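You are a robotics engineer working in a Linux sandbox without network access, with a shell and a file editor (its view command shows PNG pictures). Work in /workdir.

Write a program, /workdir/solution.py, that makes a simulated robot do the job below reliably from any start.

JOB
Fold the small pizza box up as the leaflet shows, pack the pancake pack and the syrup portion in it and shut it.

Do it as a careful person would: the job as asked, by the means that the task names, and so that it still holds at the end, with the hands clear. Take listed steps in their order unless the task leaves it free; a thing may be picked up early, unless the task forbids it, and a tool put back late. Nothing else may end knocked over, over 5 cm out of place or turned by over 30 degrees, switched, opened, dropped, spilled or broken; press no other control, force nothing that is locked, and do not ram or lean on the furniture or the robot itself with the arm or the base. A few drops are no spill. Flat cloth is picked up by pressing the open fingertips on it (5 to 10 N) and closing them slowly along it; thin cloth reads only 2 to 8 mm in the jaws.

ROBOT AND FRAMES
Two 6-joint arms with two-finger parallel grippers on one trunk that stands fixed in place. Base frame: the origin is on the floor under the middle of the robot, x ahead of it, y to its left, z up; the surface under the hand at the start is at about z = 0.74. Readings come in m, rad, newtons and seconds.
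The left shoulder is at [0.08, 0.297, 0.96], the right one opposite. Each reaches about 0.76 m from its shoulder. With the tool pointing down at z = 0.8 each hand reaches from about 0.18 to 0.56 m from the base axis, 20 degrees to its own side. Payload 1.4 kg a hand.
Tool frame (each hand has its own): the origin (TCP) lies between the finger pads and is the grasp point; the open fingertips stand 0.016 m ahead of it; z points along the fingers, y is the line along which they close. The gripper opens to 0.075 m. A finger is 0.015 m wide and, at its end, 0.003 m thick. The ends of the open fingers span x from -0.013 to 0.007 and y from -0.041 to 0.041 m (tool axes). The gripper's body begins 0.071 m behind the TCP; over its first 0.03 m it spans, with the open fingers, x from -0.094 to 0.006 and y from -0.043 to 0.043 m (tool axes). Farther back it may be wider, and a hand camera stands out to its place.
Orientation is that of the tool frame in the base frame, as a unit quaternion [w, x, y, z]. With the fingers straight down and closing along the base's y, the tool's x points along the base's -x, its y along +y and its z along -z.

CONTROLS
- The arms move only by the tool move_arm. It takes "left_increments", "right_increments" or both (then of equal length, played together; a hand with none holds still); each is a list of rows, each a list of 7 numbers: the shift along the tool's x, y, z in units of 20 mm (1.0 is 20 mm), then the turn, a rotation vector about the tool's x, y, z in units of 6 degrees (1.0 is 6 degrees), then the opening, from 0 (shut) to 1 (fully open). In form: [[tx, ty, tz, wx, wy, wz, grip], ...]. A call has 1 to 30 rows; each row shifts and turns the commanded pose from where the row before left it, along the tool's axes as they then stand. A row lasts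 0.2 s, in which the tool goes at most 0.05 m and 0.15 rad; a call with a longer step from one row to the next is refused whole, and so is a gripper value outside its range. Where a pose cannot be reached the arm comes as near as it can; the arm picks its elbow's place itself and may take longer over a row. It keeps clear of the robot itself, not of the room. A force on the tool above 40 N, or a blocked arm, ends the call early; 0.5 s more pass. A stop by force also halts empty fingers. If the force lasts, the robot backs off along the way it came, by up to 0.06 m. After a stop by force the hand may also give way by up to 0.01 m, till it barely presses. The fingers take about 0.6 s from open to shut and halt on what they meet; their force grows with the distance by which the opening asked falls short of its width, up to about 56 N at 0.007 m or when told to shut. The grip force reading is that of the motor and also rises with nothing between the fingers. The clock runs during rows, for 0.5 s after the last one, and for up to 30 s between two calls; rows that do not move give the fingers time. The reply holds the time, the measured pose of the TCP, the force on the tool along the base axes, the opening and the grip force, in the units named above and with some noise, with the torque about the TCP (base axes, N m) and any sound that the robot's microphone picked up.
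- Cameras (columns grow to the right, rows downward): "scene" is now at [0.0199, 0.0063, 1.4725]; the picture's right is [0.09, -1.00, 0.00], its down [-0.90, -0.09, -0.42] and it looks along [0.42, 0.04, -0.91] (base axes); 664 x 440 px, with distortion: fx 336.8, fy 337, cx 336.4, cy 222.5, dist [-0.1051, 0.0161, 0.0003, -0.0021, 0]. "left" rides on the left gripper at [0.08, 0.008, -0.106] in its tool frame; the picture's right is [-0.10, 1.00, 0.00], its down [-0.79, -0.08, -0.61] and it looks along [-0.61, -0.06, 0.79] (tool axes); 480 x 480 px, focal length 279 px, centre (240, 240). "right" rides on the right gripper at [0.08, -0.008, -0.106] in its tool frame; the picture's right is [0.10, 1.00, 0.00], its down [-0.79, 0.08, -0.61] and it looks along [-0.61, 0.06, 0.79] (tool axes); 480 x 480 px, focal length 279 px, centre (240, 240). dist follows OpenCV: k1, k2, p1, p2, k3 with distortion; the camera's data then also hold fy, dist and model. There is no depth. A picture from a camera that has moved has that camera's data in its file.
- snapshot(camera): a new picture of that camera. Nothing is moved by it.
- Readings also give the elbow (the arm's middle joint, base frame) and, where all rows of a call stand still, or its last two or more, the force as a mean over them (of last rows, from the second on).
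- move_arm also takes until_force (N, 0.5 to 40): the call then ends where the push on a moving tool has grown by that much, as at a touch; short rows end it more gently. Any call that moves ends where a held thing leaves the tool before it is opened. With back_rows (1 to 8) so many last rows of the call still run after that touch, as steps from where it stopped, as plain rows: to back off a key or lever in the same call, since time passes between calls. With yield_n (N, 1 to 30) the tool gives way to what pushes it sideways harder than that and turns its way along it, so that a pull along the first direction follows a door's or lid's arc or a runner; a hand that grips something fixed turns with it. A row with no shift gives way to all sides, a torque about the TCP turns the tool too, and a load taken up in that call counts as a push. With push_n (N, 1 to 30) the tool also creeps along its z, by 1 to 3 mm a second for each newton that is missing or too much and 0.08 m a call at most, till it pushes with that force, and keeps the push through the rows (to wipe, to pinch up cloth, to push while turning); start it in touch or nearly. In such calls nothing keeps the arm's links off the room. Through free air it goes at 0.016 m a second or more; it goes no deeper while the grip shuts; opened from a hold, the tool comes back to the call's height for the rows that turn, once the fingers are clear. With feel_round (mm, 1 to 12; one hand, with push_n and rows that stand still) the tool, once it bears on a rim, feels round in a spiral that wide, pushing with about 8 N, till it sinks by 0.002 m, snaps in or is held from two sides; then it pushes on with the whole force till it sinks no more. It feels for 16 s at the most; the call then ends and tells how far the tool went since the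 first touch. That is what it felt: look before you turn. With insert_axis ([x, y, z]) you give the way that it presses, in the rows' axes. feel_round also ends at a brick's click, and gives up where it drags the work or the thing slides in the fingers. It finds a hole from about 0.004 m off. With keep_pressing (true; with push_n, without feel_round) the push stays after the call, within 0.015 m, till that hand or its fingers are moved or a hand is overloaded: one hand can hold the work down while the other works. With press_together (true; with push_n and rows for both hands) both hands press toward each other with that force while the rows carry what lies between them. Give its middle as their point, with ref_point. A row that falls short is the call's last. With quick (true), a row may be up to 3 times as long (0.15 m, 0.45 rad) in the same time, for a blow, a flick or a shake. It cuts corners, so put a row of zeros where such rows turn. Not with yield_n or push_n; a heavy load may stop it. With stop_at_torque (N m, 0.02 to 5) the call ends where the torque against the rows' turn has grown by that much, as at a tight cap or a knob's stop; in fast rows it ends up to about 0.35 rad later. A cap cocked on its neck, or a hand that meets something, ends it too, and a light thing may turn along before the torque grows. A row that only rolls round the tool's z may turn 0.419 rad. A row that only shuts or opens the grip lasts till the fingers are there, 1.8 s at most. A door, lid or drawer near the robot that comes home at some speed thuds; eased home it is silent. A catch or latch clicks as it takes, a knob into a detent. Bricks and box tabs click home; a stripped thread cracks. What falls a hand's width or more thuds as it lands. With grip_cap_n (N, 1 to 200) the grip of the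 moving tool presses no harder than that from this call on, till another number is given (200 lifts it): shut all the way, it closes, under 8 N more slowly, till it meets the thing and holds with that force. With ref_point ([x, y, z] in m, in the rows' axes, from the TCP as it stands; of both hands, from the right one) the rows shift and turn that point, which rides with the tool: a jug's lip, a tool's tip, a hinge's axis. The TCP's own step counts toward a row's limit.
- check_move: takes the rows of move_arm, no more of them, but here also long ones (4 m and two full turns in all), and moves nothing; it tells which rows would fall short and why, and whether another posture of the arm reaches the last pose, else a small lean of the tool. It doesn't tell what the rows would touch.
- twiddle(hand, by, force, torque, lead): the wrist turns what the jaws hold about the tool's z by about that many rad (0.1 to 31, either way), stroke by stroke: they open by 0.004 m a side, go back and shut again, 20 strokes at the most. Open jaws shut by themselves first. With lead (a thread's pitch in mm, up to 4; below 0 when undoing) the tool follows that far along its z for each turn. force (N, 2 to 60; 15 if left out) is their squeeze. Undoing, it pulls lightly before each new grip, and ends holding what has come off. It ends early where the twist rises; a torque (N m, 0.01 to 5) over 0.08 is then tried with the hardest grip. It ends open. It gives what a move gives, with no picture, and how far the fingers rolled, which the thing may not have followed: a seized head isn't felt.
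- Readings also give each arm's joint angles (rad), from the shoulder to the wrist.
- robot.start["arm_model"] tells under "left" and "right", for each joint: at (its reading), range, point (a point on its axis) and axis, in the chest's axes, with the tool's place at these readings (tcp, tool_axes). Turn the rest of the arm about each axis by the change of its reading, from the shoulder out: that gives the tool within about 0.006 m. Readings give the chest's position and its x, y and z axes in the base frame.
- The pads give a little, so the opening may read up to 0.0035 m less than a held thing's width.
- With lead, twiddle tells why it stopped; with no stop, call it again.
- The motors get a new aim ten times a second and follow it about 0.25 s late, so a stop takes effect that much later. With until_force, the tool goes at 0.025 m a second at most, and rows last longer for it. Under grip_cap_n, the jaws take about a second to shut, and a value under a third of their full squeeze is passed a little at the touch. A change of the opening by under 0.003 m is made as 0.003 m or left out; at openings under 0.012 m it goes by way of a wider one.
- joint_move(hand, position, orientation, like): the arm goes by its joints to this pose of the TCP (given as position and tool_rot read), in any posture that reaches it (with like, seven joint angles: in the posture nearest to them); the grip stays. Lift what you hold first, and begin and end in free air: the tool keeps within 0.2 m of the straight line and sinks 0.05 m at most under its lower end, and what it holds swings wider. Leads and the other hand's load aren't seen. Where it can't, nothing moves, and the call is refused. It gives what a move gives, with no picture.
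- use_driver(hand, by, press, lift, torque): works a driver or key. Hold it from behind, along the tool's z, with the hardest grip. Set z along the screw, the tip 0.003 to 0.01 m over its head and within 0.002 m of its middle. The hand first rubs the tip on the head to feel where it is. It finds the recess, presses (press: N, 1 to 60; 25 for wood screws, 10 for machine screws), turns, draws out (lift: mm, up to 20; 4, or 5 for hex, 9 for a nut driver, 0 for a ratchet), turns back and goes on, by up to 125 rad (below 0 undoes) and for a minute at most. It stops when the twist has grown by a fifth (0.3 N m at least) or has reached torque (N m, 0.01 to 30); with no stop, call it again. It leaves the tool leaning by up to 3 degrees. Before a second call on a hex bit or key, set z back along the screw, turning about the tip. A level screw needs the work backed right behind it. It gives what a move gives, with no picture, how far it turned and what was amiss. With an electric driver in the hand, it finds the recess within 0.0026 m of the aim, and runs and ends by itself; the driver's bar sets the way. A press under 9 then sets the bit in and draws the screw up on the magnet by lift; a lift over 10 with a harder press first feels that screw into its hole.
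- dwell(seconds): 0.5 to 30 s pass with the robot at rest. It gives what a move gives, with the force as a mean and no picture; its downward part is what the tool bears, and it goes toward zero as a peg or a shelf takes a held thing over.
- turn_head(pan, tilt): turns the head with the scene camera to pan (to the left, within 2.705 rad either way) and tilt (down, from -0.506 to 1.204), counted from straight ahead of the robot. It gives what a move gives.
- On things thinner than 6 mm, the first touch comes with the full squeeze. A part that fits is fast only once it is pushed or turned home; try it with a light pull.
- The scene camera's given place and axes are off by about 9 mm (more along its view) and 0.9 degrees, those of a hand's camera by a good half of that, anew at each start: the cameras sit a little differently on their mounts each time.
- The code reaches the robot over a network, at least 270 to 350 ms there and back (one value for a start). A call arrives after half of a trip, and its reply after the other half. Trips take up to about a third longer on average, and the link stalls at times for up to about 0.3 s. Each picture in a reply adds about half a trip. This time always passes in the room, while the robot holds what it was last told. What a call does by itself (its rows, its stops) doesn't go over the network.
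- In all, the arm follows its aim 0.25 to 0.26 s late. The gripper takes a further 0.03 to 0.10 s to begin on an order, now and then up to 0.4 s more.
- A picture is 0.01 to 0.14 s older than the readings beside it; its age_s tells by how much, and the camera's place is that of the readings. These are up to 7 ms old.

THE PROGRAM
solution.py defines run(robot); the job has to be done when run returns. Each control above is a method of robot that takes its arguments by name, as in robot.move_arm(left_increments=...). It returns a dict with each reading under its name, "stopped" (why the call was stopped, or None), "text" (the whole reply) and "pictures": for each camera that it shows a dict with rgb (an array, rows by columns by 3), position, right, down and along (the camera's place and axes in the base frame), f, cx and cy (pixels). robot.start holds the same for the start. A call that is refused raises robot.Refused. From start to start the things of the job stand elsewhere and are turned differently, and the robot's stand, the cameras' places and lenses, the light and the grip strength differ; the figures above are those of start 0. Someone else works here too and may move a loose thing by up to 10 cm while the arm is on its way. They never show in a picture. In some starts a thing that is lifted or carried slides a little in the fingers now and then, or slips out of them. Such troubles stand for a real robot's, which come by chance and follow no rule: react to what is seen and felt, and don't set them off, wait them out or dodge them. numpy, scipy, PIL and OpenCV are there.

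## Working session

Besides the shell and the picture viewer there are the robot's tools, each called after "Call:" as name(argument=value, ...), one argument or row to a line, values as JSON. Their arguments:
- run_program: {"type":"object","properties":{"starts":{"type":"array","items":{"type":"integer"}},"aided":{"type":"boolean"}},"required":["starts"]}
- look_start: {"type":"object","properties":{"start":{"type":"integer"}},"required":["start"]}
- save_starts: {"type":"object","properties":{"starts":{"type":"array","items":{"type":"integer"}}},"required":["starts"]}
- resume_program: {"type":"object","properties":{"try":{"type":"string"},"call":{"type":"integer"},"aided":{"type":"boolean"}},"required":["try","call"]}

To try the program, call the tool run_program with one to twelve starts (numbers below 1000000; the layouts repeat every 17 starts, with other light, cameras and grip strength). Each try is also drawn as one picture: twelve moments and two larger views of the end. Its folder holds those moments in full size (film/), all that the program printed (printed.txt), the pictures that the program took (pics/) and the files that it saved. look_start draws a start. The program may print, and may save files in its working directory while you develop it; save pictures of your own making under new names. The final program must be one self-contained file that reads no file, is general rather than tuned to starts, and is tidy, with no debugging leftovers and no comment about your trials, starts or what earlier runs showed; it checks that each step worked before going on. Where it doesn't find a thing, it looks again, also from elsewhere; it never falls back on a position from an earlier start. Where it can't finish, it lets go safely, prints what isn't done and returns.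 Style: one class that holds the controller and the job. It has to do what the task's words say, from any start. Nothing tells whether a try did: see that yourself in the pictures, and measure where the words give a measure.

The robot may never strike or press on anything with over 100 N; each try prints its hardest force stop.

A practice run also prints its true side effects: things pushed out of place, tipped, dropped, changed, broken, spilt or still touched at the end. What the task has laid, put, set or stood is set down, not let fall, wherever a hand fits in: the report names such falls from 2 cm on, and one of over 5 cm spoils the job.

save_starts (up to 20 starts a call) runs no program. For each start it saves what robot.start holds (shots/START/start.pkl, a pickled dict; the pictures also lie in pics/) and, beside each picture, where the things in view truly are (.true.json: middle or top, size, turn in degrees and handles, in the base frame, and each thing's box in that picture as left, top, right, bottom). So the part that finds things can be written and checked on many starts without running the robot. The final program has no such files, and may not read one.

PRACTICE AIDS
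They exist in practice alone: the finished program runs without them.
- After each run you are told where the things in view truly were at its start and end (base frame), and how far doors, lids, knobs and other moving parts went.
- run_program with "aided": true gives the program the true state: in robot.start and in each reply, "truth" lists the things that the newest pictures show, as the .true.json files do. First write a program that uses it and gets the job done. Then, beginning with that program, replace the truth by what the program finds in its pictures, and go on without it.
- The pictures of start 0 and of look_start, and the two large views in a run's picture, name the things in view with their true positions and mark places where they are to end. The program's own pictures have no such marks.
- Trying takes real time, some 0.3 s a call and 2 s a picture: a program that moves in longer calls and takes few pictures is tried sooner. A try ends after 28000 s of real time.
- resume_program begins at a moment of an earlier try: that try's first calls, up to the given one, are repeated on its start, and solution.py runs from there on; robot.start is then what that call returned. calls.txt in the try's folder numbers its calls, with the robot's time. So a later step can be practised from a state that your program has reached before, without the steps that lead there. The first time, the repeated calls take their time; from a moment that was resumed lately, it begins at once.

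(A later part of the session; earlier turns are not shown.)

```bash
cd /workdir; ls; ls d2; wc -l d2/*.py; cat d2/a_geom.py d2/b_path.py
```

```text
d2
dev
pics
runs
shots
solution.py
start0
tmp
a_geom.py
b.sh
b_path.py
blk.py
d_ctl.py
e1.py
e10.py
e11.py
e12.py
e13.py
e2.py
e3.py
e4.py
e5.py
e6.py
e7.py
e8.py
e9.py
f_fold.py
g_lid.py
m.py
o.sh
ovl.py
q.sh
y_dev.py
zoff.py
   99 d2/a_geom.py
   42 d2/b_path.py
   13 d2/blk.py
  162 d2/d_ctl.py
   24 d2/e1.py
    7 d2/e10.py
   37 d2/e11.py
   14 d2/e12.py
   28 d2/e13.py
   10 d2/e2.py
   11 d2/e3.py
   26 d2/e4.py
   18 d2/e5.py
    8 d2/e6.py
   11 d2/e7.py
   25 d2/e8.py
   15 d2/e9.py
  188 d2/f_fold.py
   40 d2/g_lid.py
   11 d2/m.py
   18 d2/ovl.py
   64 d2/y_dev.py
   15 d2/zoff.py
  886 total
"""Folds a small pizza box, packs it and shuts it. Lengths are in mm, angles in degrees unless named rad."""
import itertools

import cv2
import numpy as np
from scipy.spatial.transform import Rotation

X, Y, Z = np.eye(3)
TABLE = 740.0


def vec(*v):
    return np.array(v, float)


def unit(v):
    return v / (np.linalg.norm(v, axis=-1, keepdims=True) + 1e-12)


def expm(rad):
    return Rotation.from_rotvec(rad).as_matrix()


def logm(R):
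    return Rotation.from_matrix(R).as_rotvec()


def turn(axis, deg):
    return expm(np.multiply.outer(np.radians(deg), axis))


def wrap(deg):
    return (deg + 180) % 360 - 180


def down(heading, pitch=0, roll=0):
    """Tool axes with the fingers down, leaning by pitch toward heading and by roll to its left."""
    return turn(Z, heading) @ turn(Y, -pitch) @ turn(X, roll) @ np.diag([-1.0, 1, -1])


def apply(R, v):
    return (R @ v[..., None])[..., 0]


# ---- The arms. Joint angles are counted from: upper arm upright, forearm and tool straight ahead.
FOOT = {"left": vec(60, 300, 960), "right": vec(60, -300, 960)}
SHOULDER, UPPER, FORE, WRIST = vec(20, 0, 0), vec(0, 0, 264), vec(245, 0, 60), vec(74, 0, 0)
HAND = vec(44, 0, 182.3)  # from the wrist to between the fingertips, in tool axes
TIP = vec(0, 0, 16)  # from the TCP to the same place
TOOL_AHEAD = np.array([[0.0, 0, 1], [0, 1, 0], [-1, 0, 0]])
LIMITS = np.radians([[-145, -88, -88, -88, -88, -118], [145, 118, 85, 88, 88, 118]])
STIFFNESS = vec(80, 80, 80, 10, 10, 10) * 1000  # N mm per rad
# Spheres round the arm: link (upper arm, forearm, wrist, hand from the fingertips), centre, radius.
HULL = np.array([
    (0, 0, 0, 60, 45), (0, 0, 0, 160, 42), (0, 0, 0, 264, 50),
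    (1, 32, 0, 54, 38), (1, 113, 0, 56, 40), (1, 173, 0, 60, 34), (1, 245, 0, 66, 46),
    (2, 34, 0, 10, 34), (2, 68, 0, 70, 34), (2, 74, 0, 0, 36),
    (3, -46, 0, -150, 35), (3, -48, 0, -112, 32), (3, -90, 30, -104, 18), (3, -90, -30, -104, 18),
    (3, -45, 32, -102, 15), (3, -45, -32, -102, 15), (3, -5, 32, -100, 13), (3, -5, -32, -100, 13),
    (3, 88, 0, -131, 25), (3, 40, 0, -142, 12), (3, -20, 0, -68, 20)], float)


def forward(hand, q):
    """Places and axes of the four links, and the joints' points and axes, for joint angles q (rad)."""
    about = lambda axis, i: expm(q[..., i, None] * axis)
    trunk = about(Z, 0)
    upper = trunk @ about(Y, 1)
    fore = upper @ about(Y, 2)
    wrist = fore @ about(Y, 3)
    tool = wrist @ about(Z, 4) @ about(X, 5) @ TOOL_AHEAD
    p1 = FOOT[hand] + trunk @ SHOULDER
    p2 = p1 + upper @ UPPER
    p3 = p2 + fore @ FORE
    p4 = p3 + wrist @ WRIST
    links = [(p1, upper), (p2, fore), (p3, wrist), (p4 + tool @ HAND, tool)]
    points = np.stack([FOOT[hand] + 0 * p1, p1, p2, p3, p4, p4], -2)
    axes = np.stack([trunk[..., 2]] + [trunk[..., 1]] * 3 + [wrist[..., 2], tool[..., 2]], -2)
    return links, points, axes


def inverse(hand, p, R):
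    """Joint angles (rad) for a fingertip pose, and how many mm the stretched arm has to spare."""
    w = p - R @ HAND - FOOT[hand]
    q1 = np.arctan2(w[..., 1], w[..., 0])
    M = expm(-q1[..., None] * Z) @ R @ TOOL_AHEAD.T
    pitch = np.arctan2(-M[..., 2, 0], M[..., 0, 0])
    r = np.hypot(w[..., 0], w[..., 1]) - SHOULDER[0] - WRIST[0] * np.cos(pitch)
    z = w[..., 2] + WRIST[0] * np.sin(pitch)
    a, b, d = UPPER[2], np.linalg.norm(FORE), np.hypot(r, z)
    q2 = np.arctan2(r, z) - np.arccos(np.clip((a * a + d * d - b * b) / (2 * a * d), -1, 1))
    q3 = np.arccos(np.clip((d * d - a * a - b * b) / (2 * a * b), -1, 1)) - np.arctan2(FORE[0], FORE[2])
    q5, q6 = np.arcsin(np.clip(M[..., 1, 0], -1, 1)), np.arctan2(-M[..., 1, 2], M[..., 1, 1])
    return np.stack([q1, q2, q3, pitch - q2 - q3, q5, q6], -1), a + b - d


def hull(hand, q):
    links = forward(hand, q)[0]
    return np.stack([links[int(s[0])][0] + links[int(s[0])][1] @ s[1:4] for s in HULL], -2)


def step(p=None, R=None, **more):
    """A waypoint: the point `at` of the tool goes to p (or by `by`), bearing on the work with F and M."""
    return {k: v for k, v in dict(more, p=p, R=R).items() if v is not None}


def sample(start, steps, frame):
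    """Rows (fingertip place, axes, wrench, opening) in the room for waypoints given in a frame."""
    origin, axes = frame
    p, R, wrench, width = start
    rows = []
    for s in steps:
        at = np.asarray(s.get("at", (0, 0, 0)), float)
        R1 = axes @ s["R"] if "R" in s else R
        a = p + R @ at
        b = origin + axes @ s["p"] if "p" in s else a + axes @ s.get("by", 0 * X)
        force = axes @ s.get("F", 0 * X)
        wrench1 = np.r_[force, np.cross(R1 @ at, force) + axes @ s.get("M", 0 * X)]
        width, spin = s.get("width", width), logm(R.T @ R1)
        n = s.get("rows") or int(np.ceil(max(1, np.linalg.norm(b - a) / s.get("speed", 40), np.linalg.norm(spin) / 0.12,
                                             np.linalg.norm(force - wrench[:3]) / 4)))
        share = np.arange(1, n + 1)[:, None] / n
        for u, Q in zip(share, R @ expm(share * spin)):
            rows.append((a + (b - a) * u - Q @ at, Q, wrench + (wrench1 - wrench) * u, width))
        p, R, wrench, width = rows[-1]
    return rows


def hinge(out, angle):
    """Direction along a panel that has risen by angle from pointing `out`, and its upper face's normal."""
    c, s = np.cos(np.radians(angle)), np.sin(np.radians(angle))
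    return out * c + Z * s, Z * c - out * s


ROOM = (0 * X, np.eye(3))
HANDS = ("left", "right")
OPEN = 75.0


class Unfinished(Exception):
    pass
```

```bash
cd /workdir; cat d2/d_ctl.py d2/y_dev.py
```

```text
class PizzaBoxJob:
    def __init__(self, robot):
        self.robot, self.reply = robot, robot.start
        self.slip = {h: np.zeros(6) for h in HANDS}  # true less read joint angles
        self.stand = {h: ROOM for h in HANDS}  # where each arm truly stands
        self.leaflet = None
        self.box, self.angle = ROOM, {}
        self.command, self.aim = {}, {}
        for hand in HANDS:
            self.adopt(hand)

    # ---- Moving the arms

    def read(self, hand):
        w, *xyz = self.reply[hand + "_tool_rot"]
        R = Rotation.from_quat([*xyz, w]).as_matrix()
        return 1000 * vec(*self.reply[hand + "_position"]) + R @ TIP, R

    def width(self, hand):
        return 1000 * self.reply[hand + "_grip_width"]

    def pose(self, hand):
        """Where the fingertips truly are."""
        p, R = forward(hand, inverse(hand, *self.read(hand))[0] + self.slip[hand])[0][3]
        t, Q = self.stand[hand]
        return t + Q @ p, Q @ R

    def adopt(self, hand):
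        width = self.aim[hand][3] if hand in self.aim else min(OPEN, self.width(hand))
        self.command[hand] = self.read(hand)
        self.aim[hand] = (*self.pose(hand), np.zeros(6), width)

    def joints(self, hand, p, R):
        t, Q = self.stand[hand]
        return inverse(hand, (p - t) @ Q, Q.T @ R)

    def margin(self, rows, parts=False):
        """The least room, in mm, that these rows leave to the limits of the arms and to what stands around."""
        room, balls, radius = {}, {}, HULL[:, 4]
        n = max(map(len, rows.values()))
        for hand in HANDS:
            mine = rows.get(hand, [self.aim[hand]])
            q, spare = self.joints(hand, np.array([r[0] for r in mine]), np.array([r[1] for r in mine]))
            b = hull(hand, q)
            balls[hand] = b[np.minimum(np.arange(n), len(b) - 1)]
            if hand not in rows:
                continue
            q = q - self.slip[hand]
            room[hand, "reach"] = 3 * spare.min()
            room[hand, "joints"] = 150 * np.minimum(q - LIMITS[0], LIMITS[1] - q).min()
            room[hand, "table"] = (b[..., 2] - TABLE - radius)[:, :-1].min()
            room[hand, "plate"] = (np.hypot(np.maximum(b[..., 0] - 156, 0), np.maximum(b[..., 2] - 865, 0)) - radius)[:, 3:].min()
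            if self.leaflet:
                origin, axes, size = self.leaflet
                room[hand, "leaflet"] = (np.linalg.norm(np.maximum(np.abs((b - origin) @ axes) - size, 0), axis=-1) - radius).min()
        gaps = np.linalg.norm(balls["left"][:, :, None] - balls["right"][:, None], axis=-1)
        room["arms"] = (gaps - radius - radius[:, None]).min() - 12
        return room if parts else min(room.values())

    def rehearse(self, paths):
        """The margin of paths in the box's frame, each from its own first waypoint."""
        rows = {}
        for hand, path in paths.items():
            first = sample(self.aim[hand], [dict(path[0], rows=1)], self.box)
            rows[hand] = first + sample(first[0], path[1:], self.box)
        return self.margin(rows)

    def choose(self, make, *options, enough=25):
        """The first of the options whose paths leave enough room, else the one that leaves most."""
        best = None
        for option in itertools.product(*options):
            room = self.rehearse(make(*option))
            if best is None or room > best[0]:
                best = room, option
            if room >= enough:
                break
        self.note("choose", best)
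        return best[1]

    def move(self, frame=None, cap=200, tag="", **paths):
        """Follows waypoints; the soft joints are wound up so that they give the forces asked for."""
        return self.play({h: sample(self.aim[h], path, frame or self.box) for h, path in paths.items()}, cap, tag)

    def play(self, rows, cap=200, tag=""):
        self.audit(rows)
        if self.margin(rows) < -15:
            raise Unfinished("there is no room for the next move")
        n, goals = max(map(len, rows.values())), {}
        for hand, mine in rows.items():
            p, R, wrench, width = map(np.array, zip(*mine + mine[-1:] * (n - len(mine))))
            q = self.joints(hand, p, R)[0]
            (*_, (tip, _)), points, axes = forward(hand, q)
            torque = apply(np.cross(axes, tip[:, None] - points), wrench[:, :3]) + apply(axes, wrench[:, 3:])
            q = np.clip(q - self.slip[hand] + torque / STIFFNESS, *LIMITS)
            goals[hand] = list(zip(*forward(hand, q)[0][3], width))
            self.aim[hand] = mine[-1]
        table = {hand: [] for hand in rows}
        for i in range(n):
            legs = {}
            for hand in rows:
                (p0, R0), (p1, R1, _) = self.command[hand], goals[hand][i]
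                legs[hand] = p1 - R1 @ TIP - p0 + R0 @ TIP, logm(R0.T @ R1)
            k = 1 + int(max(max(np.linalg.norm(d) / 48, np.linalg.norm(w) / 0.145) for d, w in legs.values()))
            for hand, (d, w) in legs.items():
                for j in range(k):
                    shift = (self.command[hand][1] @ expm(w * j / k)).T @ d / k
                    table[hand].append([*map(float, np.r_[shift / 20, np.degrees(w) / k / 6, goals[hand][i][2] / OPEN])])
                self.command[hand] = goals[hand][i][:2]
        for i in range(0, len(table[hand]), 30):
            self.reply = self.robot.move_arm(grip_cap_n=cap, **{h + "_increments": t[i:i + 30] for h, t in table.items()})
            halted = self.reply["stopped"] or any("out of reach" in key for key in self.reply)
            if halted:
                break
        self.show(rows, tag, halted)
        if halted:
            for hand in rows:
                self.adopt(hand)
                self.unsure.add(hand)
        return not halted

    unsure = set()

    def reseat(self, hand):
        """After a stop the command's whereabouts are lost; a move by the joints in free air sets it anew."""
        p, R = self.read(hand)
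        p = p + 10 * Z
        *xyz, w = Rotation.from_matrix(R).as_quat()
        self.reply = self.robot.joint_move(hand=hand, position=((p - R @ TIP) / 1000).tolist(), orientation=[w, *xyz],
                                           like=self.reply[hand + "_joint angles"])
        self.adopt(hand)
        self.command[hand] = p, R
        self.unsure.discard(hand)

    def travel(self, frame=None, height=100, **goals):
        """Goes through free air to a waypoint: up to the height, across by the joints, and down."""
        rows = {}
        for hand, goal in goals.items():
            if hand in self.unsure:
                self.move(ROOM, **{hand: [step(by=Z * max(10, TABLE + height - self.aim[hand][0][2]))]})
                self.reseat(hand)
            start = self.aim[hand]
            end = sample(start, [dict(goal, rows=1)], frame or self.box)[0]
            rise = [step(by=Z * max(0, TABLE + height - start[0][2]))]
            up = sample(start, rise, ROOM)
            over = end[0] + Z * max(0, TABLE + height - end[0][2])
            q0, q1 = self.joints(hand, *up[-1][:2])[0], self.joints(hand, over, end[1])[0]
            n = 1 + int(max(np.abs(q1 - q0).max() / 0.11, np.linalg.norm(over - up[-1][0]) / 40))
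            t, Q = self.stand[hand]
            across = [(t + Q @ p, Q @ R, np.zeros(6), end[3]) for p, R in zip(*forward(hand, np.linspace(q0, q1, n + 1)[1:])[0][3])]
            across = [(p + Z * max(0, TABLE + height - p[2]), *rest) for p, *rest in across]
            rows[hand] = up + across + sample(across[-1], [step(end[0], end[1], speed=25)], ROOM)
        return self.play(rows, tag="travel")

    def perform(self, paths, height=100, **how):
        if not any(self.travel(height=height, **{hand: path[0] for hand, path in paths.items()}) for _ in range(2)):
            raise Unfinished("the way is blocked")
        return self.move(**{hand: path[1:] for hand, path in paths.items()}, **how)

    def park(self, *hands, height=120):
        side = {"left": 1, "right": -1}
        self.travel(ROOM, height, **{h: step(vec(270, 420 * side[h], 960), down(30 * side[h], 5)) for h in hands})

import pickle
np.set_printoptions(precision=0,suppress=True,linewidth=200)
SHORT={'right side':'RS','left side':'LS','right front ear':'RF','left front ear':'LF','right back ear':'RB','left back ear':'LB','front wall':'FW','wall top':'WT','inner wall':'IW','back wall':'BW','lid':'LID','right lid wing':'RW','left lid wing':'LW','lid flap':'FL'}
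def out(*a): open('out.txt','a').write(' '.join(map(str,a)).replace('. ',' ').replace('.]',']').replace('np.float64','').replace('np.int64','')+'\n')
def I(v): return '['+' '.join(str(int(round(x))) for x in v)+']'
CAL15={'left':([1.7,0.4,0.6,0.7,-2.2,-0.7],[1.5,-.3,3.3],[.1,-.1,-.7]),'right':([1.9,-1.1,1.6,-6.1,-0.7,3.0],[-8.9,-6.6,.1],[0,-.1,-1.8])}
class Dev(PizzaBoxJob):
    def __init__(s,robot):
        s.logs=[]; s.T={k:0 for k in SHORT.values()}; s.things={}; s.ncall=0
        class Rb:
            start=robot.start; Refused=robot.Refused
            def __getattr__(_,k):
                def f(**a):
                    r=getattr(robot,k)(**a); s.ncall+=1; s.absorb(r); return r
                return f
        s.absorb(robot.start)
        PizzaBoxJob.__init__(s,Rb())
    def cal15(s):
        for h,(o,t,w) in CAL15.items():
            Q=expm(np.radians(w)); b0=vec(300,0,740); s.slip[h]=np.radians(o); s.stand[h]=(b0-Q@b0+t,Q); s.adopt(h)
    def absorb(s,r):
        for t in r.get('truth') or []:
            n=t['name'].replace('small pizza box ',''); s.things[n]=t
            if n in SHORT: s.T[SHORT[n]]=t['now']
    def truebox(s):
        t=s.things['small pizza box']; return vec(t['centre'][0]*1000,t['centre'][1]*1000,TABLE),turn(Z,t['yaw'])
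    def see(s,snap=True):
        if snap: s.snap('scene')
        s.box=s.truebox(); s.angle=dict(s.T)
    def snap(s,*cams):
        for c in cams:
            r=s.robot.snapshot(camera=c); s.logs.append(dict(cam=c,pic=r['pictures'][c],r={k:v for k,v in s.reply.items() if k!='pictures'},T=dict(s.T),things=dict(s.things)))
    def state(s):
        t=s.things.get('small pizza box')
        if not t: return ''
        return 'box%s y%.0f%s '%(I(s.truebox()[0][:2]),t['yaw'],' t%s z%s'%(t['tilt'],t['centre'][2]) if t['tilt'] else '')+' '.join('%s%.0f'%(k,v) for k,v in s.T.items() if abs(v)>1.9)
    def note(s,*a): out('  #',*a)
    def audit(s,rows):
        m=s.margin(rows,True); bad={('%s %s'%(k[0][0],k[1]) if k!='arms' else k):int(v) for k,v in m.items() if v<10}
        if bad: out('  tight',bad)
    def show(s,rows,tag,halted):
        r=s.reply; s.logs.append(dict(tag=tag,n=s.ncall,cmd=dict(s.command),aim=dict(s.aim),r={k:v for k,v in r.items() if k!='pictures'}))
        if tag in('','travel') and not halted: return
        o='%s[%d]'%(tag,s.ncall); c,B=s.box
        for h in rows:
            p,R=s.pose(h); o+=' %s%s e%s F%s'%(h[0],I((p-c)@B),I((p-s.aim[h][0])@B),I(-vec(*r[h+'_ft_force'])@B))
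            if s.width(h)>.5: o+=' w%.0f/%.0f'%(s.width(h),r[h+'_finger_force'])
            e=np.degrees(logm(R@s.aim[h][1].T))@B
            if abs(e).max()>2.5: o+=' r'+I(e)
        ex=[(k[:25],str(r[k])[:70]) for k in r if k not in s.robot.start and not any(w in k for w in('allow','mean','so far'))]
        out(o,'|',s.state(),ex or '')
    def back(s,run,n):
        import glob
        s.cal15(); s.see()
        l=[l for l in pickle.load(open(glob.glob('/workdir/runs/%s*/log.pkl'%run)[0],'rb')) if 'tag' in l]
        l=[x for x in l if x.get('n')==n] or [x for x in l if x['tag']==n]
        s.command,s.aim=l[0]['cmd'],l[0]['aim']
    def save(s): pickle.dump(s.logs,open('log.pkl','wb'))
def run(robot):
    j=Dev(robot)
    try: experiment(j)
    except Unfinished as e: out('UNFINISHED',e)
    finally: j.save()
```

```bash
cd /workdir; cat d2/f_fold.py d2/g_lid.py
```

```text
    # ---- Shifting the flat blank

    def upright(self, hand, p, swing=0):
        """Tool axes, in the box's frame, that reach the point p of that frame in comfort."""
        origin, axes = self.box
        v = origin + axes @ p - FOOT[hand]
        return axes.T @ down(np.degrees(np.arctan2(v[1], v[0])) + swing, np.clip((np.hypot(*v[:2]) - 300) * 0.1 + 10, 0, 32))

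    def carried(self, start, centre, yaw):
        """Waypoints that slide the box, held rigidly by the hand at `start`, to a new place on the table."""
        origin, axes = self.box
        spin = wrap(yaw - np.degrees(np.arctan2(axes[1, 0], axes[0, 0])))
        shift = (vec(*centre, TABLE) - origin) @ axes
        n = 2 + int(max(abs(spin) / 3, np.linalg.norm(shift) / 12))
        return [step(shift * u + turn(Z, spin * u) @ start["p"], turn(Z, spin * u) @ start["R"], F=-2 * Z, rows=1)
                for u in np.linspace(0, 1, n)[1:]]

    def pin(self, hand, p, R, press=15):
        """Shut fingertips come down on the card and hold it on the table."""
        return [step(p + 70 * Z, R, width=0), step(p + 12 * Z, speed=25), step(p, speed=5), step(F=-6 * Z), step(F=-press * Z)]

    def unpin(self, hand):
        self.move(**{hand: [step(F=-6 * Z), step(rows=2), step(by=15 * Z, speed=8), step(by=70 * Z)]})

    front, back = "left", "right"

    # ---- Folding a panel about a crease that lies on the table

    def prise(self, crease, out, length, R0, start, end, inset=14):
        """One finger pins the card inside the crease, the other nips the panel's edge and the hand rolls it up."""
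        axis, inner = np.cross(out, Z), -np.sign(R0[:, 1] @ out) * Y / 2
        pin, force = crease - inset * out + 3 * Z, -3 * out - 20 * Z
        above = max(0, length * np.sin(np.radians(start)) - 3)

        def nip(angle):
            edge = inset * out + length * hinge(out, angle)[0] - 3 * Z
            span = np.linalg.norm(edge)
            return np.degrees(np.arctan2(edge[2], edge @ out) - np.arcsin(above / span)), np.sqrt(span ** 2 - above ** 2)

        flat, wide = turn(axis, -3.5) @ R0, min(OPEN, inset + length + 9)
        plant = [step(pin + 40 * Z, flat, width=wide, at=inner * wide), step(pin + 10 * Z, at=inner * wide, speed=15),
                 step(pin, at=inner * wide, speed=5), step(F=-6 * Z, at=inner * wide * 0.7), step(F=-20 * Z, at=inner * wide * 0.8)]
        shut = [step(pin, F=force, M=-100 * axis, at=inner * nip(start)[1], width=0, rows=6)]
        roll = []
        for angle in np.arange(end, start + 2, -5)[::-1]:
            tilt, span = nip(angle)
            ease = np.clip(angle / 35, 0, 1)
            roll.append(step(pin, turn(axis, tilt) @ R0, F=force + ease * (2 * out + 5 * Z), M=axis * min(150, 10 * (angle - start)), at=inner * span, rows=2))
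        leave = [step(pin, F=-12 * Z, at=inner * wide, width=wide, rows=3), step(pin, flat, F=-5 * Z, at=inner * wide),
                 step(), step(by=14 * Z, speed=10)]
        return plant, shut, roll, leave

    def clamp(self, crease, out, length, R0, start, tilt):
        """The outer finger goes down beside the raised edge; the jaws shut and rise till they hold the panel's faces."""
        axis, outer = np.cross(out, Z), np.sign(R0[:, 1] @ out) * Y / 2
        along = -hinge(out, 90 - tilt)[0]
        edge = lambda angle: crease + 1.5 * Z + length * hinge(out, angle)[0] - 1.5 * hinge(out, angle)[1]
        depth = min(22, (edge(start)[2] - 2) / -along[2])
        span = lambda angle: (3 + depth * np.cos(np.radians(angle + tilt))) / np.sin(np.radians(angle + tilt))
        tip, clear = edge(start) + depth * along, (12 - depth * along @ out) * out
        wide = min(OPEN, span(start) + 14 + clear @ out)
        path = [step(tip + clear + 45 * Z, turn(axis, -tilt) @ R0, width=wide, at=outer * wide),
                step(tip + clear + 8 * Z, at=outer * wide, speed=15), step(tip + clear, at=outer * wide, speed=5),
                step(tip, at=outer * wide, speed=8), step(tip, at=outer * span(start), width=span(start), rows=4)]
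        for angle in np.linspace(start, 90 - tilt, 12)[1:]:
            path.append(step(edge(angle) + depth * along, at=outer * span(angle), width=span(angle) * (span(angle) > 12),
                             F=-3 * Z, M=axis * min(150, 7 * (angle - start)), rows=1))
        return path + [step(F=-3 * Z, M=axis * 150, width=0, rows=4)], length - depth

    def swing(self, crease, out, radius, R0, start, end, moment=150):
        """Turns a panel that is held by its faces about its crease."""
        axis = np.cross(out, Z)
        return [step(crease + 1.5 * Z + radius * hinge(out, a)[0], turn(axis, a - 90) @ R0, F=-3 * Z, M=axis * moment, rows=1)
                for a in np.linspace(start, end, int(abs(end - start) / 6) + 2)[1:]]

    def squeeze(self, crease, out, length, R0, start, end, tilt=28):
        """One finger pins the card well inside the crease while the other closes over the standing panel and lays it down."""
        axis, inner = np.cross(out, Z), -np.sign(R0[:, 1] @ out) * Y / 2
        overhang = length * np.cos(np.radians(start)) + 1.5
        inset, press = min(length + 3, OPEN - overhang), 18
        pin, radius = crease - inset * out + 3 * Z, inset * np.sin(np.radians(tilt)) + 2

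        def held(width, lean, p=pin, **more):
            return step(p, turn(axis, lean) @ R0, width=width, at=inner * width, **more)

        wide = pin + max(0, inset + overhang + 12 - OPEN) * out
        plant = [held(OPEN, -2, wide + (length + 15) * Z), held(OPEN, -2, wide + 10 * Z, speed=15), held(OPEN, -2, pin + 8 * Z, speed=6),
                 held(OPEN, -2, speed=5), held(OPEN, -2, F=-6 * Z), held(OPEN, -2, F=-press * Z)]
        jaws = []
        for angle in np.linspace(start, 90 + tilt, 7)[1:]:
            lean = np.interp(angle, (start, 90 + tilt), (0, tilt))
            jaws.append((min(OPEN, (inset * out + length * hinge(out, angle)[0]) @ hinge(out, lean)[0] + 1.5), lean))
        for angle in np.linspace(90 + tilt, end, 8)[1:]:
            along, normal = hinge(out, angle)
            tip = inset * out + radius * along - 1.5 * normal - 1.5 * Z
            jaws.append((np.linalg.norm(tip), np.degrees(np.arctan2(tip[2], tip @ out))))
        close = [held(*j, F=-press * Z, rows=1) for j in jaws] + [held(*jaws[-1], F=-press * Z, M=-150 * axis, rows=8)]
        leave = [held(*j, F=-press * Z, rows=1) for j in jaws[-2::-2]]
        return plant, close, leave + [held(OPEN, 0, F=-5 * Z), step(), step(by=14 * Z, speed=10), step(by=length * Z)]

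    # ---- The ears

    def twist(self, foot, up, along, inward, radius, depth, flip, lean, start, end, moment):
        """Takes a flap from the end of its crease and twists it. The flap points `along` at 0 and `inward` at 90."""
        axis = np.cross(along, inward)
        fingers = -up * np.cos(np.radians(lean)) - along * np.sin(np.radians(lean))
        R0 = np.c_[np.cross(flip * inward, fingers), flip * inward, fingers]
        held = lambda a, **more: step(foot + turn(axis, a) @ along * radius, turn(axis, a) @ R0, **more)
        first = held(start)
        take = [step(first["p"] - first["R"][:, 2] * (depth + 15), first["R"], width=36), dict(first, speed=15), step(width=0, rows=4)]
        fold = [held(a, M=axis * min(moment, moment * (a - start) / 30), rows=1) for a in np.linspace(start, end, int((end - start) / 6) + 2)[1:]]
        rest = max(start, 0.6 * end)
        leave = [held(a, rows=1) for a in np.linspace(end, rest, int((end - rest) / 6) + 2)[1:]]
        return take, fold + [step(M=axis * moment, rows=3)], leave + [step(width=26, rows=3), step(by=-leave[-1]["R"][:, 2] * (depth + 15), speed=20)]

    def fold_ear(self, side, end):
        name = ("R" if side > 0 else "L") + ("B" if end > 0 else "F")
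        hand = self.back if end > 0 else self.front
        for attempt in range(4):
            self.see(False)
            if self.angle[name] > 62:
                return
            up, inward = hinge(side * X, min(84, self.angle[name[0] + "S"] + 3))
            foot = vec(81.5 * side, 83.2 * end, 1.5) + 24 * up
            parts = lambda top, lean, flip: self.twist(foot, up, end * Y, inward, 38, 25, flip, lean, self.angle[name], top, 60)
            option = self.choose(lambda *o: {hand: sum(parts(*o), [])}, (140, 128, 105, 85, 65), (0, 15, -15), (1, -1), enough=12)
            take, fold, leave = parts(*option)
            self.perform({hand: take + fold}, height=80, tag="twist")
            self.move(tag="leave", **{hand: leave})

    def holding(self, hand, p, away=0, swing=0, press=15):
        """A hold on the card at p, the hand leaning by `away` toward its own end of the box."""
        return self.pin(hand, p, turn(X, away if hand == self.front else -away) @ self.upright(hand, p, swing), press)

    def hold(self, hand, p):
        make = lambda swing: {hand: self.holding(hand, p, 0, swing)}
        self.perform(make(*self.choose(make, (0, -30, 30))), tag="hold")

    # ---- The front wall

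    def chain(self, wall, bend, reach, off=0):
        """The point `reach` along the inner wall and `off` its outer face, for the front wall's angle and the bend at its top."""
        along, inward = hinge(-Y, wall + bend)
        return vec(0, -86.5, 1.5) + 51 * hinge(-Y, wall)[0] + 6.9 * hinge(-Y, wall + max(bend / 4, bend - 35))[0] + reach * along - off * inward

    def raise_front(self, R0, reach, bend0, bend1=45):
        path = []
        for u in np.linspace(0, 1, 15)[1:]:
            wall, bend = 92 * u, bend0 + (bend1 - bend0) * u
            path.append(step(self.chain(wall, bend, reach), turn(-X, wall + bend - 90) @ R0, M=-X * 100, F=hinge(-Y, wall)[1], rows=1))
        return path + [step(M=-X * 100, F=2 * Y, rows=3)]

    def gripping(self, side, y, lean, angle, upto=None):
        """Takes a side wall from above and, if asked, sets it to an angle."""
        out, R0 = side * X, down(-90 * np.sign(lean), abs(lean))
        at = lambda a, radius=31, **more: step(vec(81.5 * side, y, 1.5) + radius * hinge(out, a)[0], turn(np.cross(out, Z), a - 90) @ R0, **more)
        path = [at(angle, 85, width=36), at(angle, speed=15), step(width=0, rows=5)]
        return path + ([at(upto, F=-3 * Z, rows=3), step(F=-9 * Z, rows=2)] if upto else [])

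    def roll_front(self, side, heading, wall0, bend0, end=88, near=16):
        """One finger rolls the inner wall over the ears. The other first holds a side upright, then backs the front wall."""
        x = side * 39.0
        inner = np.sign(down(heading)[:, 1] @ X) * -side * Y / 2

        def touch(wall, bend, radius, off, width, tilt, lean, swing=0, push=0, press=0, drag=0, **more):
            R = turn(Z, -side * swing) @ turn(X, lean) @ turn(Y, side * tilt) @ down(heading)
            along, inward = hinge(-Y, wall + bend)
            corner = 7 * R[:, 0] * np.clip(5 * R[:, 0] @ inward, -1, 1)
            clear = off + 1.5 + max(0, 6 * (R @ inner) @ inward)
            return step(x * X + self.chain(wall, bend, radius, clear) - corner, R, at=inner * width, width=width,
                        F=push * inward + drag * along - press * side * X, **more)

        def braced(bend, radius, lean, **more):
            drop = touch(89, bend, radius, 0, OPEN, 20, lean)["p"][2] - 38
            return touch(89, bend, radius, 0, np.hypot(drop, 45), np.degrees(np.arctan2(drop, 45)), lean, press=2.5, **more)

        first = touch(wall0, bend0, near, 18, OPEN, 28, 20)
        push = [dict(first, p=first["p"] + vec(0, -15, 45)), dict(first, speed=15)]
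        push += [touch(wall0 + (89 - wall0) * u, bend0 + 8 * u, near, 0, OPEN, 28, 20, push=4 * u, drag=u, rows=1) for u in np.linspace(0, 1, 8)]
        brace = [braced(bend0 + 12, near, 20, push=6, drag=2, rows=7)]
        over = [braced(bend, near, np.interp(bend, (40, 130), (20, 0)), push=12, drag=4, rows=2) for bend in np.linspace(45, 140, 7)]
        over += [braced(140, 28, 0, push=5, drag=4, rows=5)]
        rounding = [touch(89, 140, 28, 0, 68, 3, 0, push=4, rows=3), touch(89, 140, 28, 0, 68, 0, 0, end, push=4, rows=14)]
        R = rounding[-1]["R"]
        pinch = [touch(89, 140, 28, 0, 32, 0, 0, end, push=3, rows=4), step(vec(x, -80, 22), R, width=16, F=-2 * Z, rows=6),
                 step(vec(x, -83, 19), R, width=0, F=-4 * Z, rows=4), step(F=-4 * Z, rows=3)]
        return push, brace, over, rounding, pinch

    # ---- The back wall and the lid

    def tray_grip(self, x=0, pitch=15, tip=0, lift=0, **more):
        """The front wall between the jaws, the tray tipped forward about its front edge."""
        tilt = turn(X, tip)
        return step(vec(x, -88, lift) + tilt @ vec(0, 5, 30), tilt @ down(180 * (self.front == "left"), pitch), **more)

    def tuck(self, pitch):
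        """The open fingers push both back ears in and then hold the tray's floor down."""
        return [step(vec(0, 130, 85), down(90, pitch), width=52), step(vec(0, 130, 18), speed=15), step(vec(0, 75, 14), F=-2 * Y, speed=10),
                step(vec(0, 73, 3), F=-1 * Y, speed=5), step(F=-14 * Z)]

    def lift_lid(self, R0, reach, start, end):
        """The flap in the jaws, between two (back wall, lid, flap) angles."""
        return [step(self.on_lid(wall, lid, 163.1)[0] + reach * hinge(Y, wall + lid + flap)[0], turn(X, wall + lid + flap - 90) @ R0,
                     F=hinge(Y, wall)[1], rows=1) for wall, lid, flap in np.linspace(start, end, 2 + int(np.abs(np.subtract(end, start)).max() / 6))[1:]]

    def on_lid(self, wall, lid, s):
        """The point s along the lid, the way along it, and its inner face's normal."""
        up, inward = hinge(Y, wall + lid)
        return vec(0, 86.5, 1.5) + 51.1 * hinge(Y, wall)[0] + s * up, up, inward

    def wing(self, side, flip, lean, end):
        p, up, inward = self.on_lid(self.angle["BW"], self.angle["LID"], 118)
        return self.twist(p + 77.2 * side * X, up, side * X, inward, 26, 30, flip, lean, self.angle["RW" if side > 0 else "LW"], end, 130)

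    def flap(self, pitch, end, low=22):
        """Takes the flap by its tip and folds it, lowering the lid as the hand tilts."""
        wall0, lid, start = self.angle["BW"], self.angle["LID"], self.angle["FL"]
        R0 = down(180 * (self.front == "left"), pitch)

        def held(wall, angle, back=0, **more):
            crease, slope = self.on_lid(wall, lid, 163.1)[0], wall + lid + angle
            return step(crease + (22 + back) * hinge(Y, slope)[0], turn(X, slope - 90) @ R0, **more)

        take = [held(wall0, start, 45, width=44), held(wall0, start, speed=15), step(width=0, rows=4)]
        fold = [held(wall, angle, M=X * min(130, 5 * (angle - start)), rows=1) for wall, angle in np.linspace((wall0, start), (low - lid, end), 16)[1:]]
        leave = [held(wall, angle, rows=1) for wall, angle in np.linspace((low - lid, end), (wall0 - 5, 0.6 * end), 7)[1:]]
        return take, fold + [step(M=130 * X, rows=3)], leave + [step(width=30, rows=3), held(wall0 - 5, 0.6 * end, 45, speed=20)]
```

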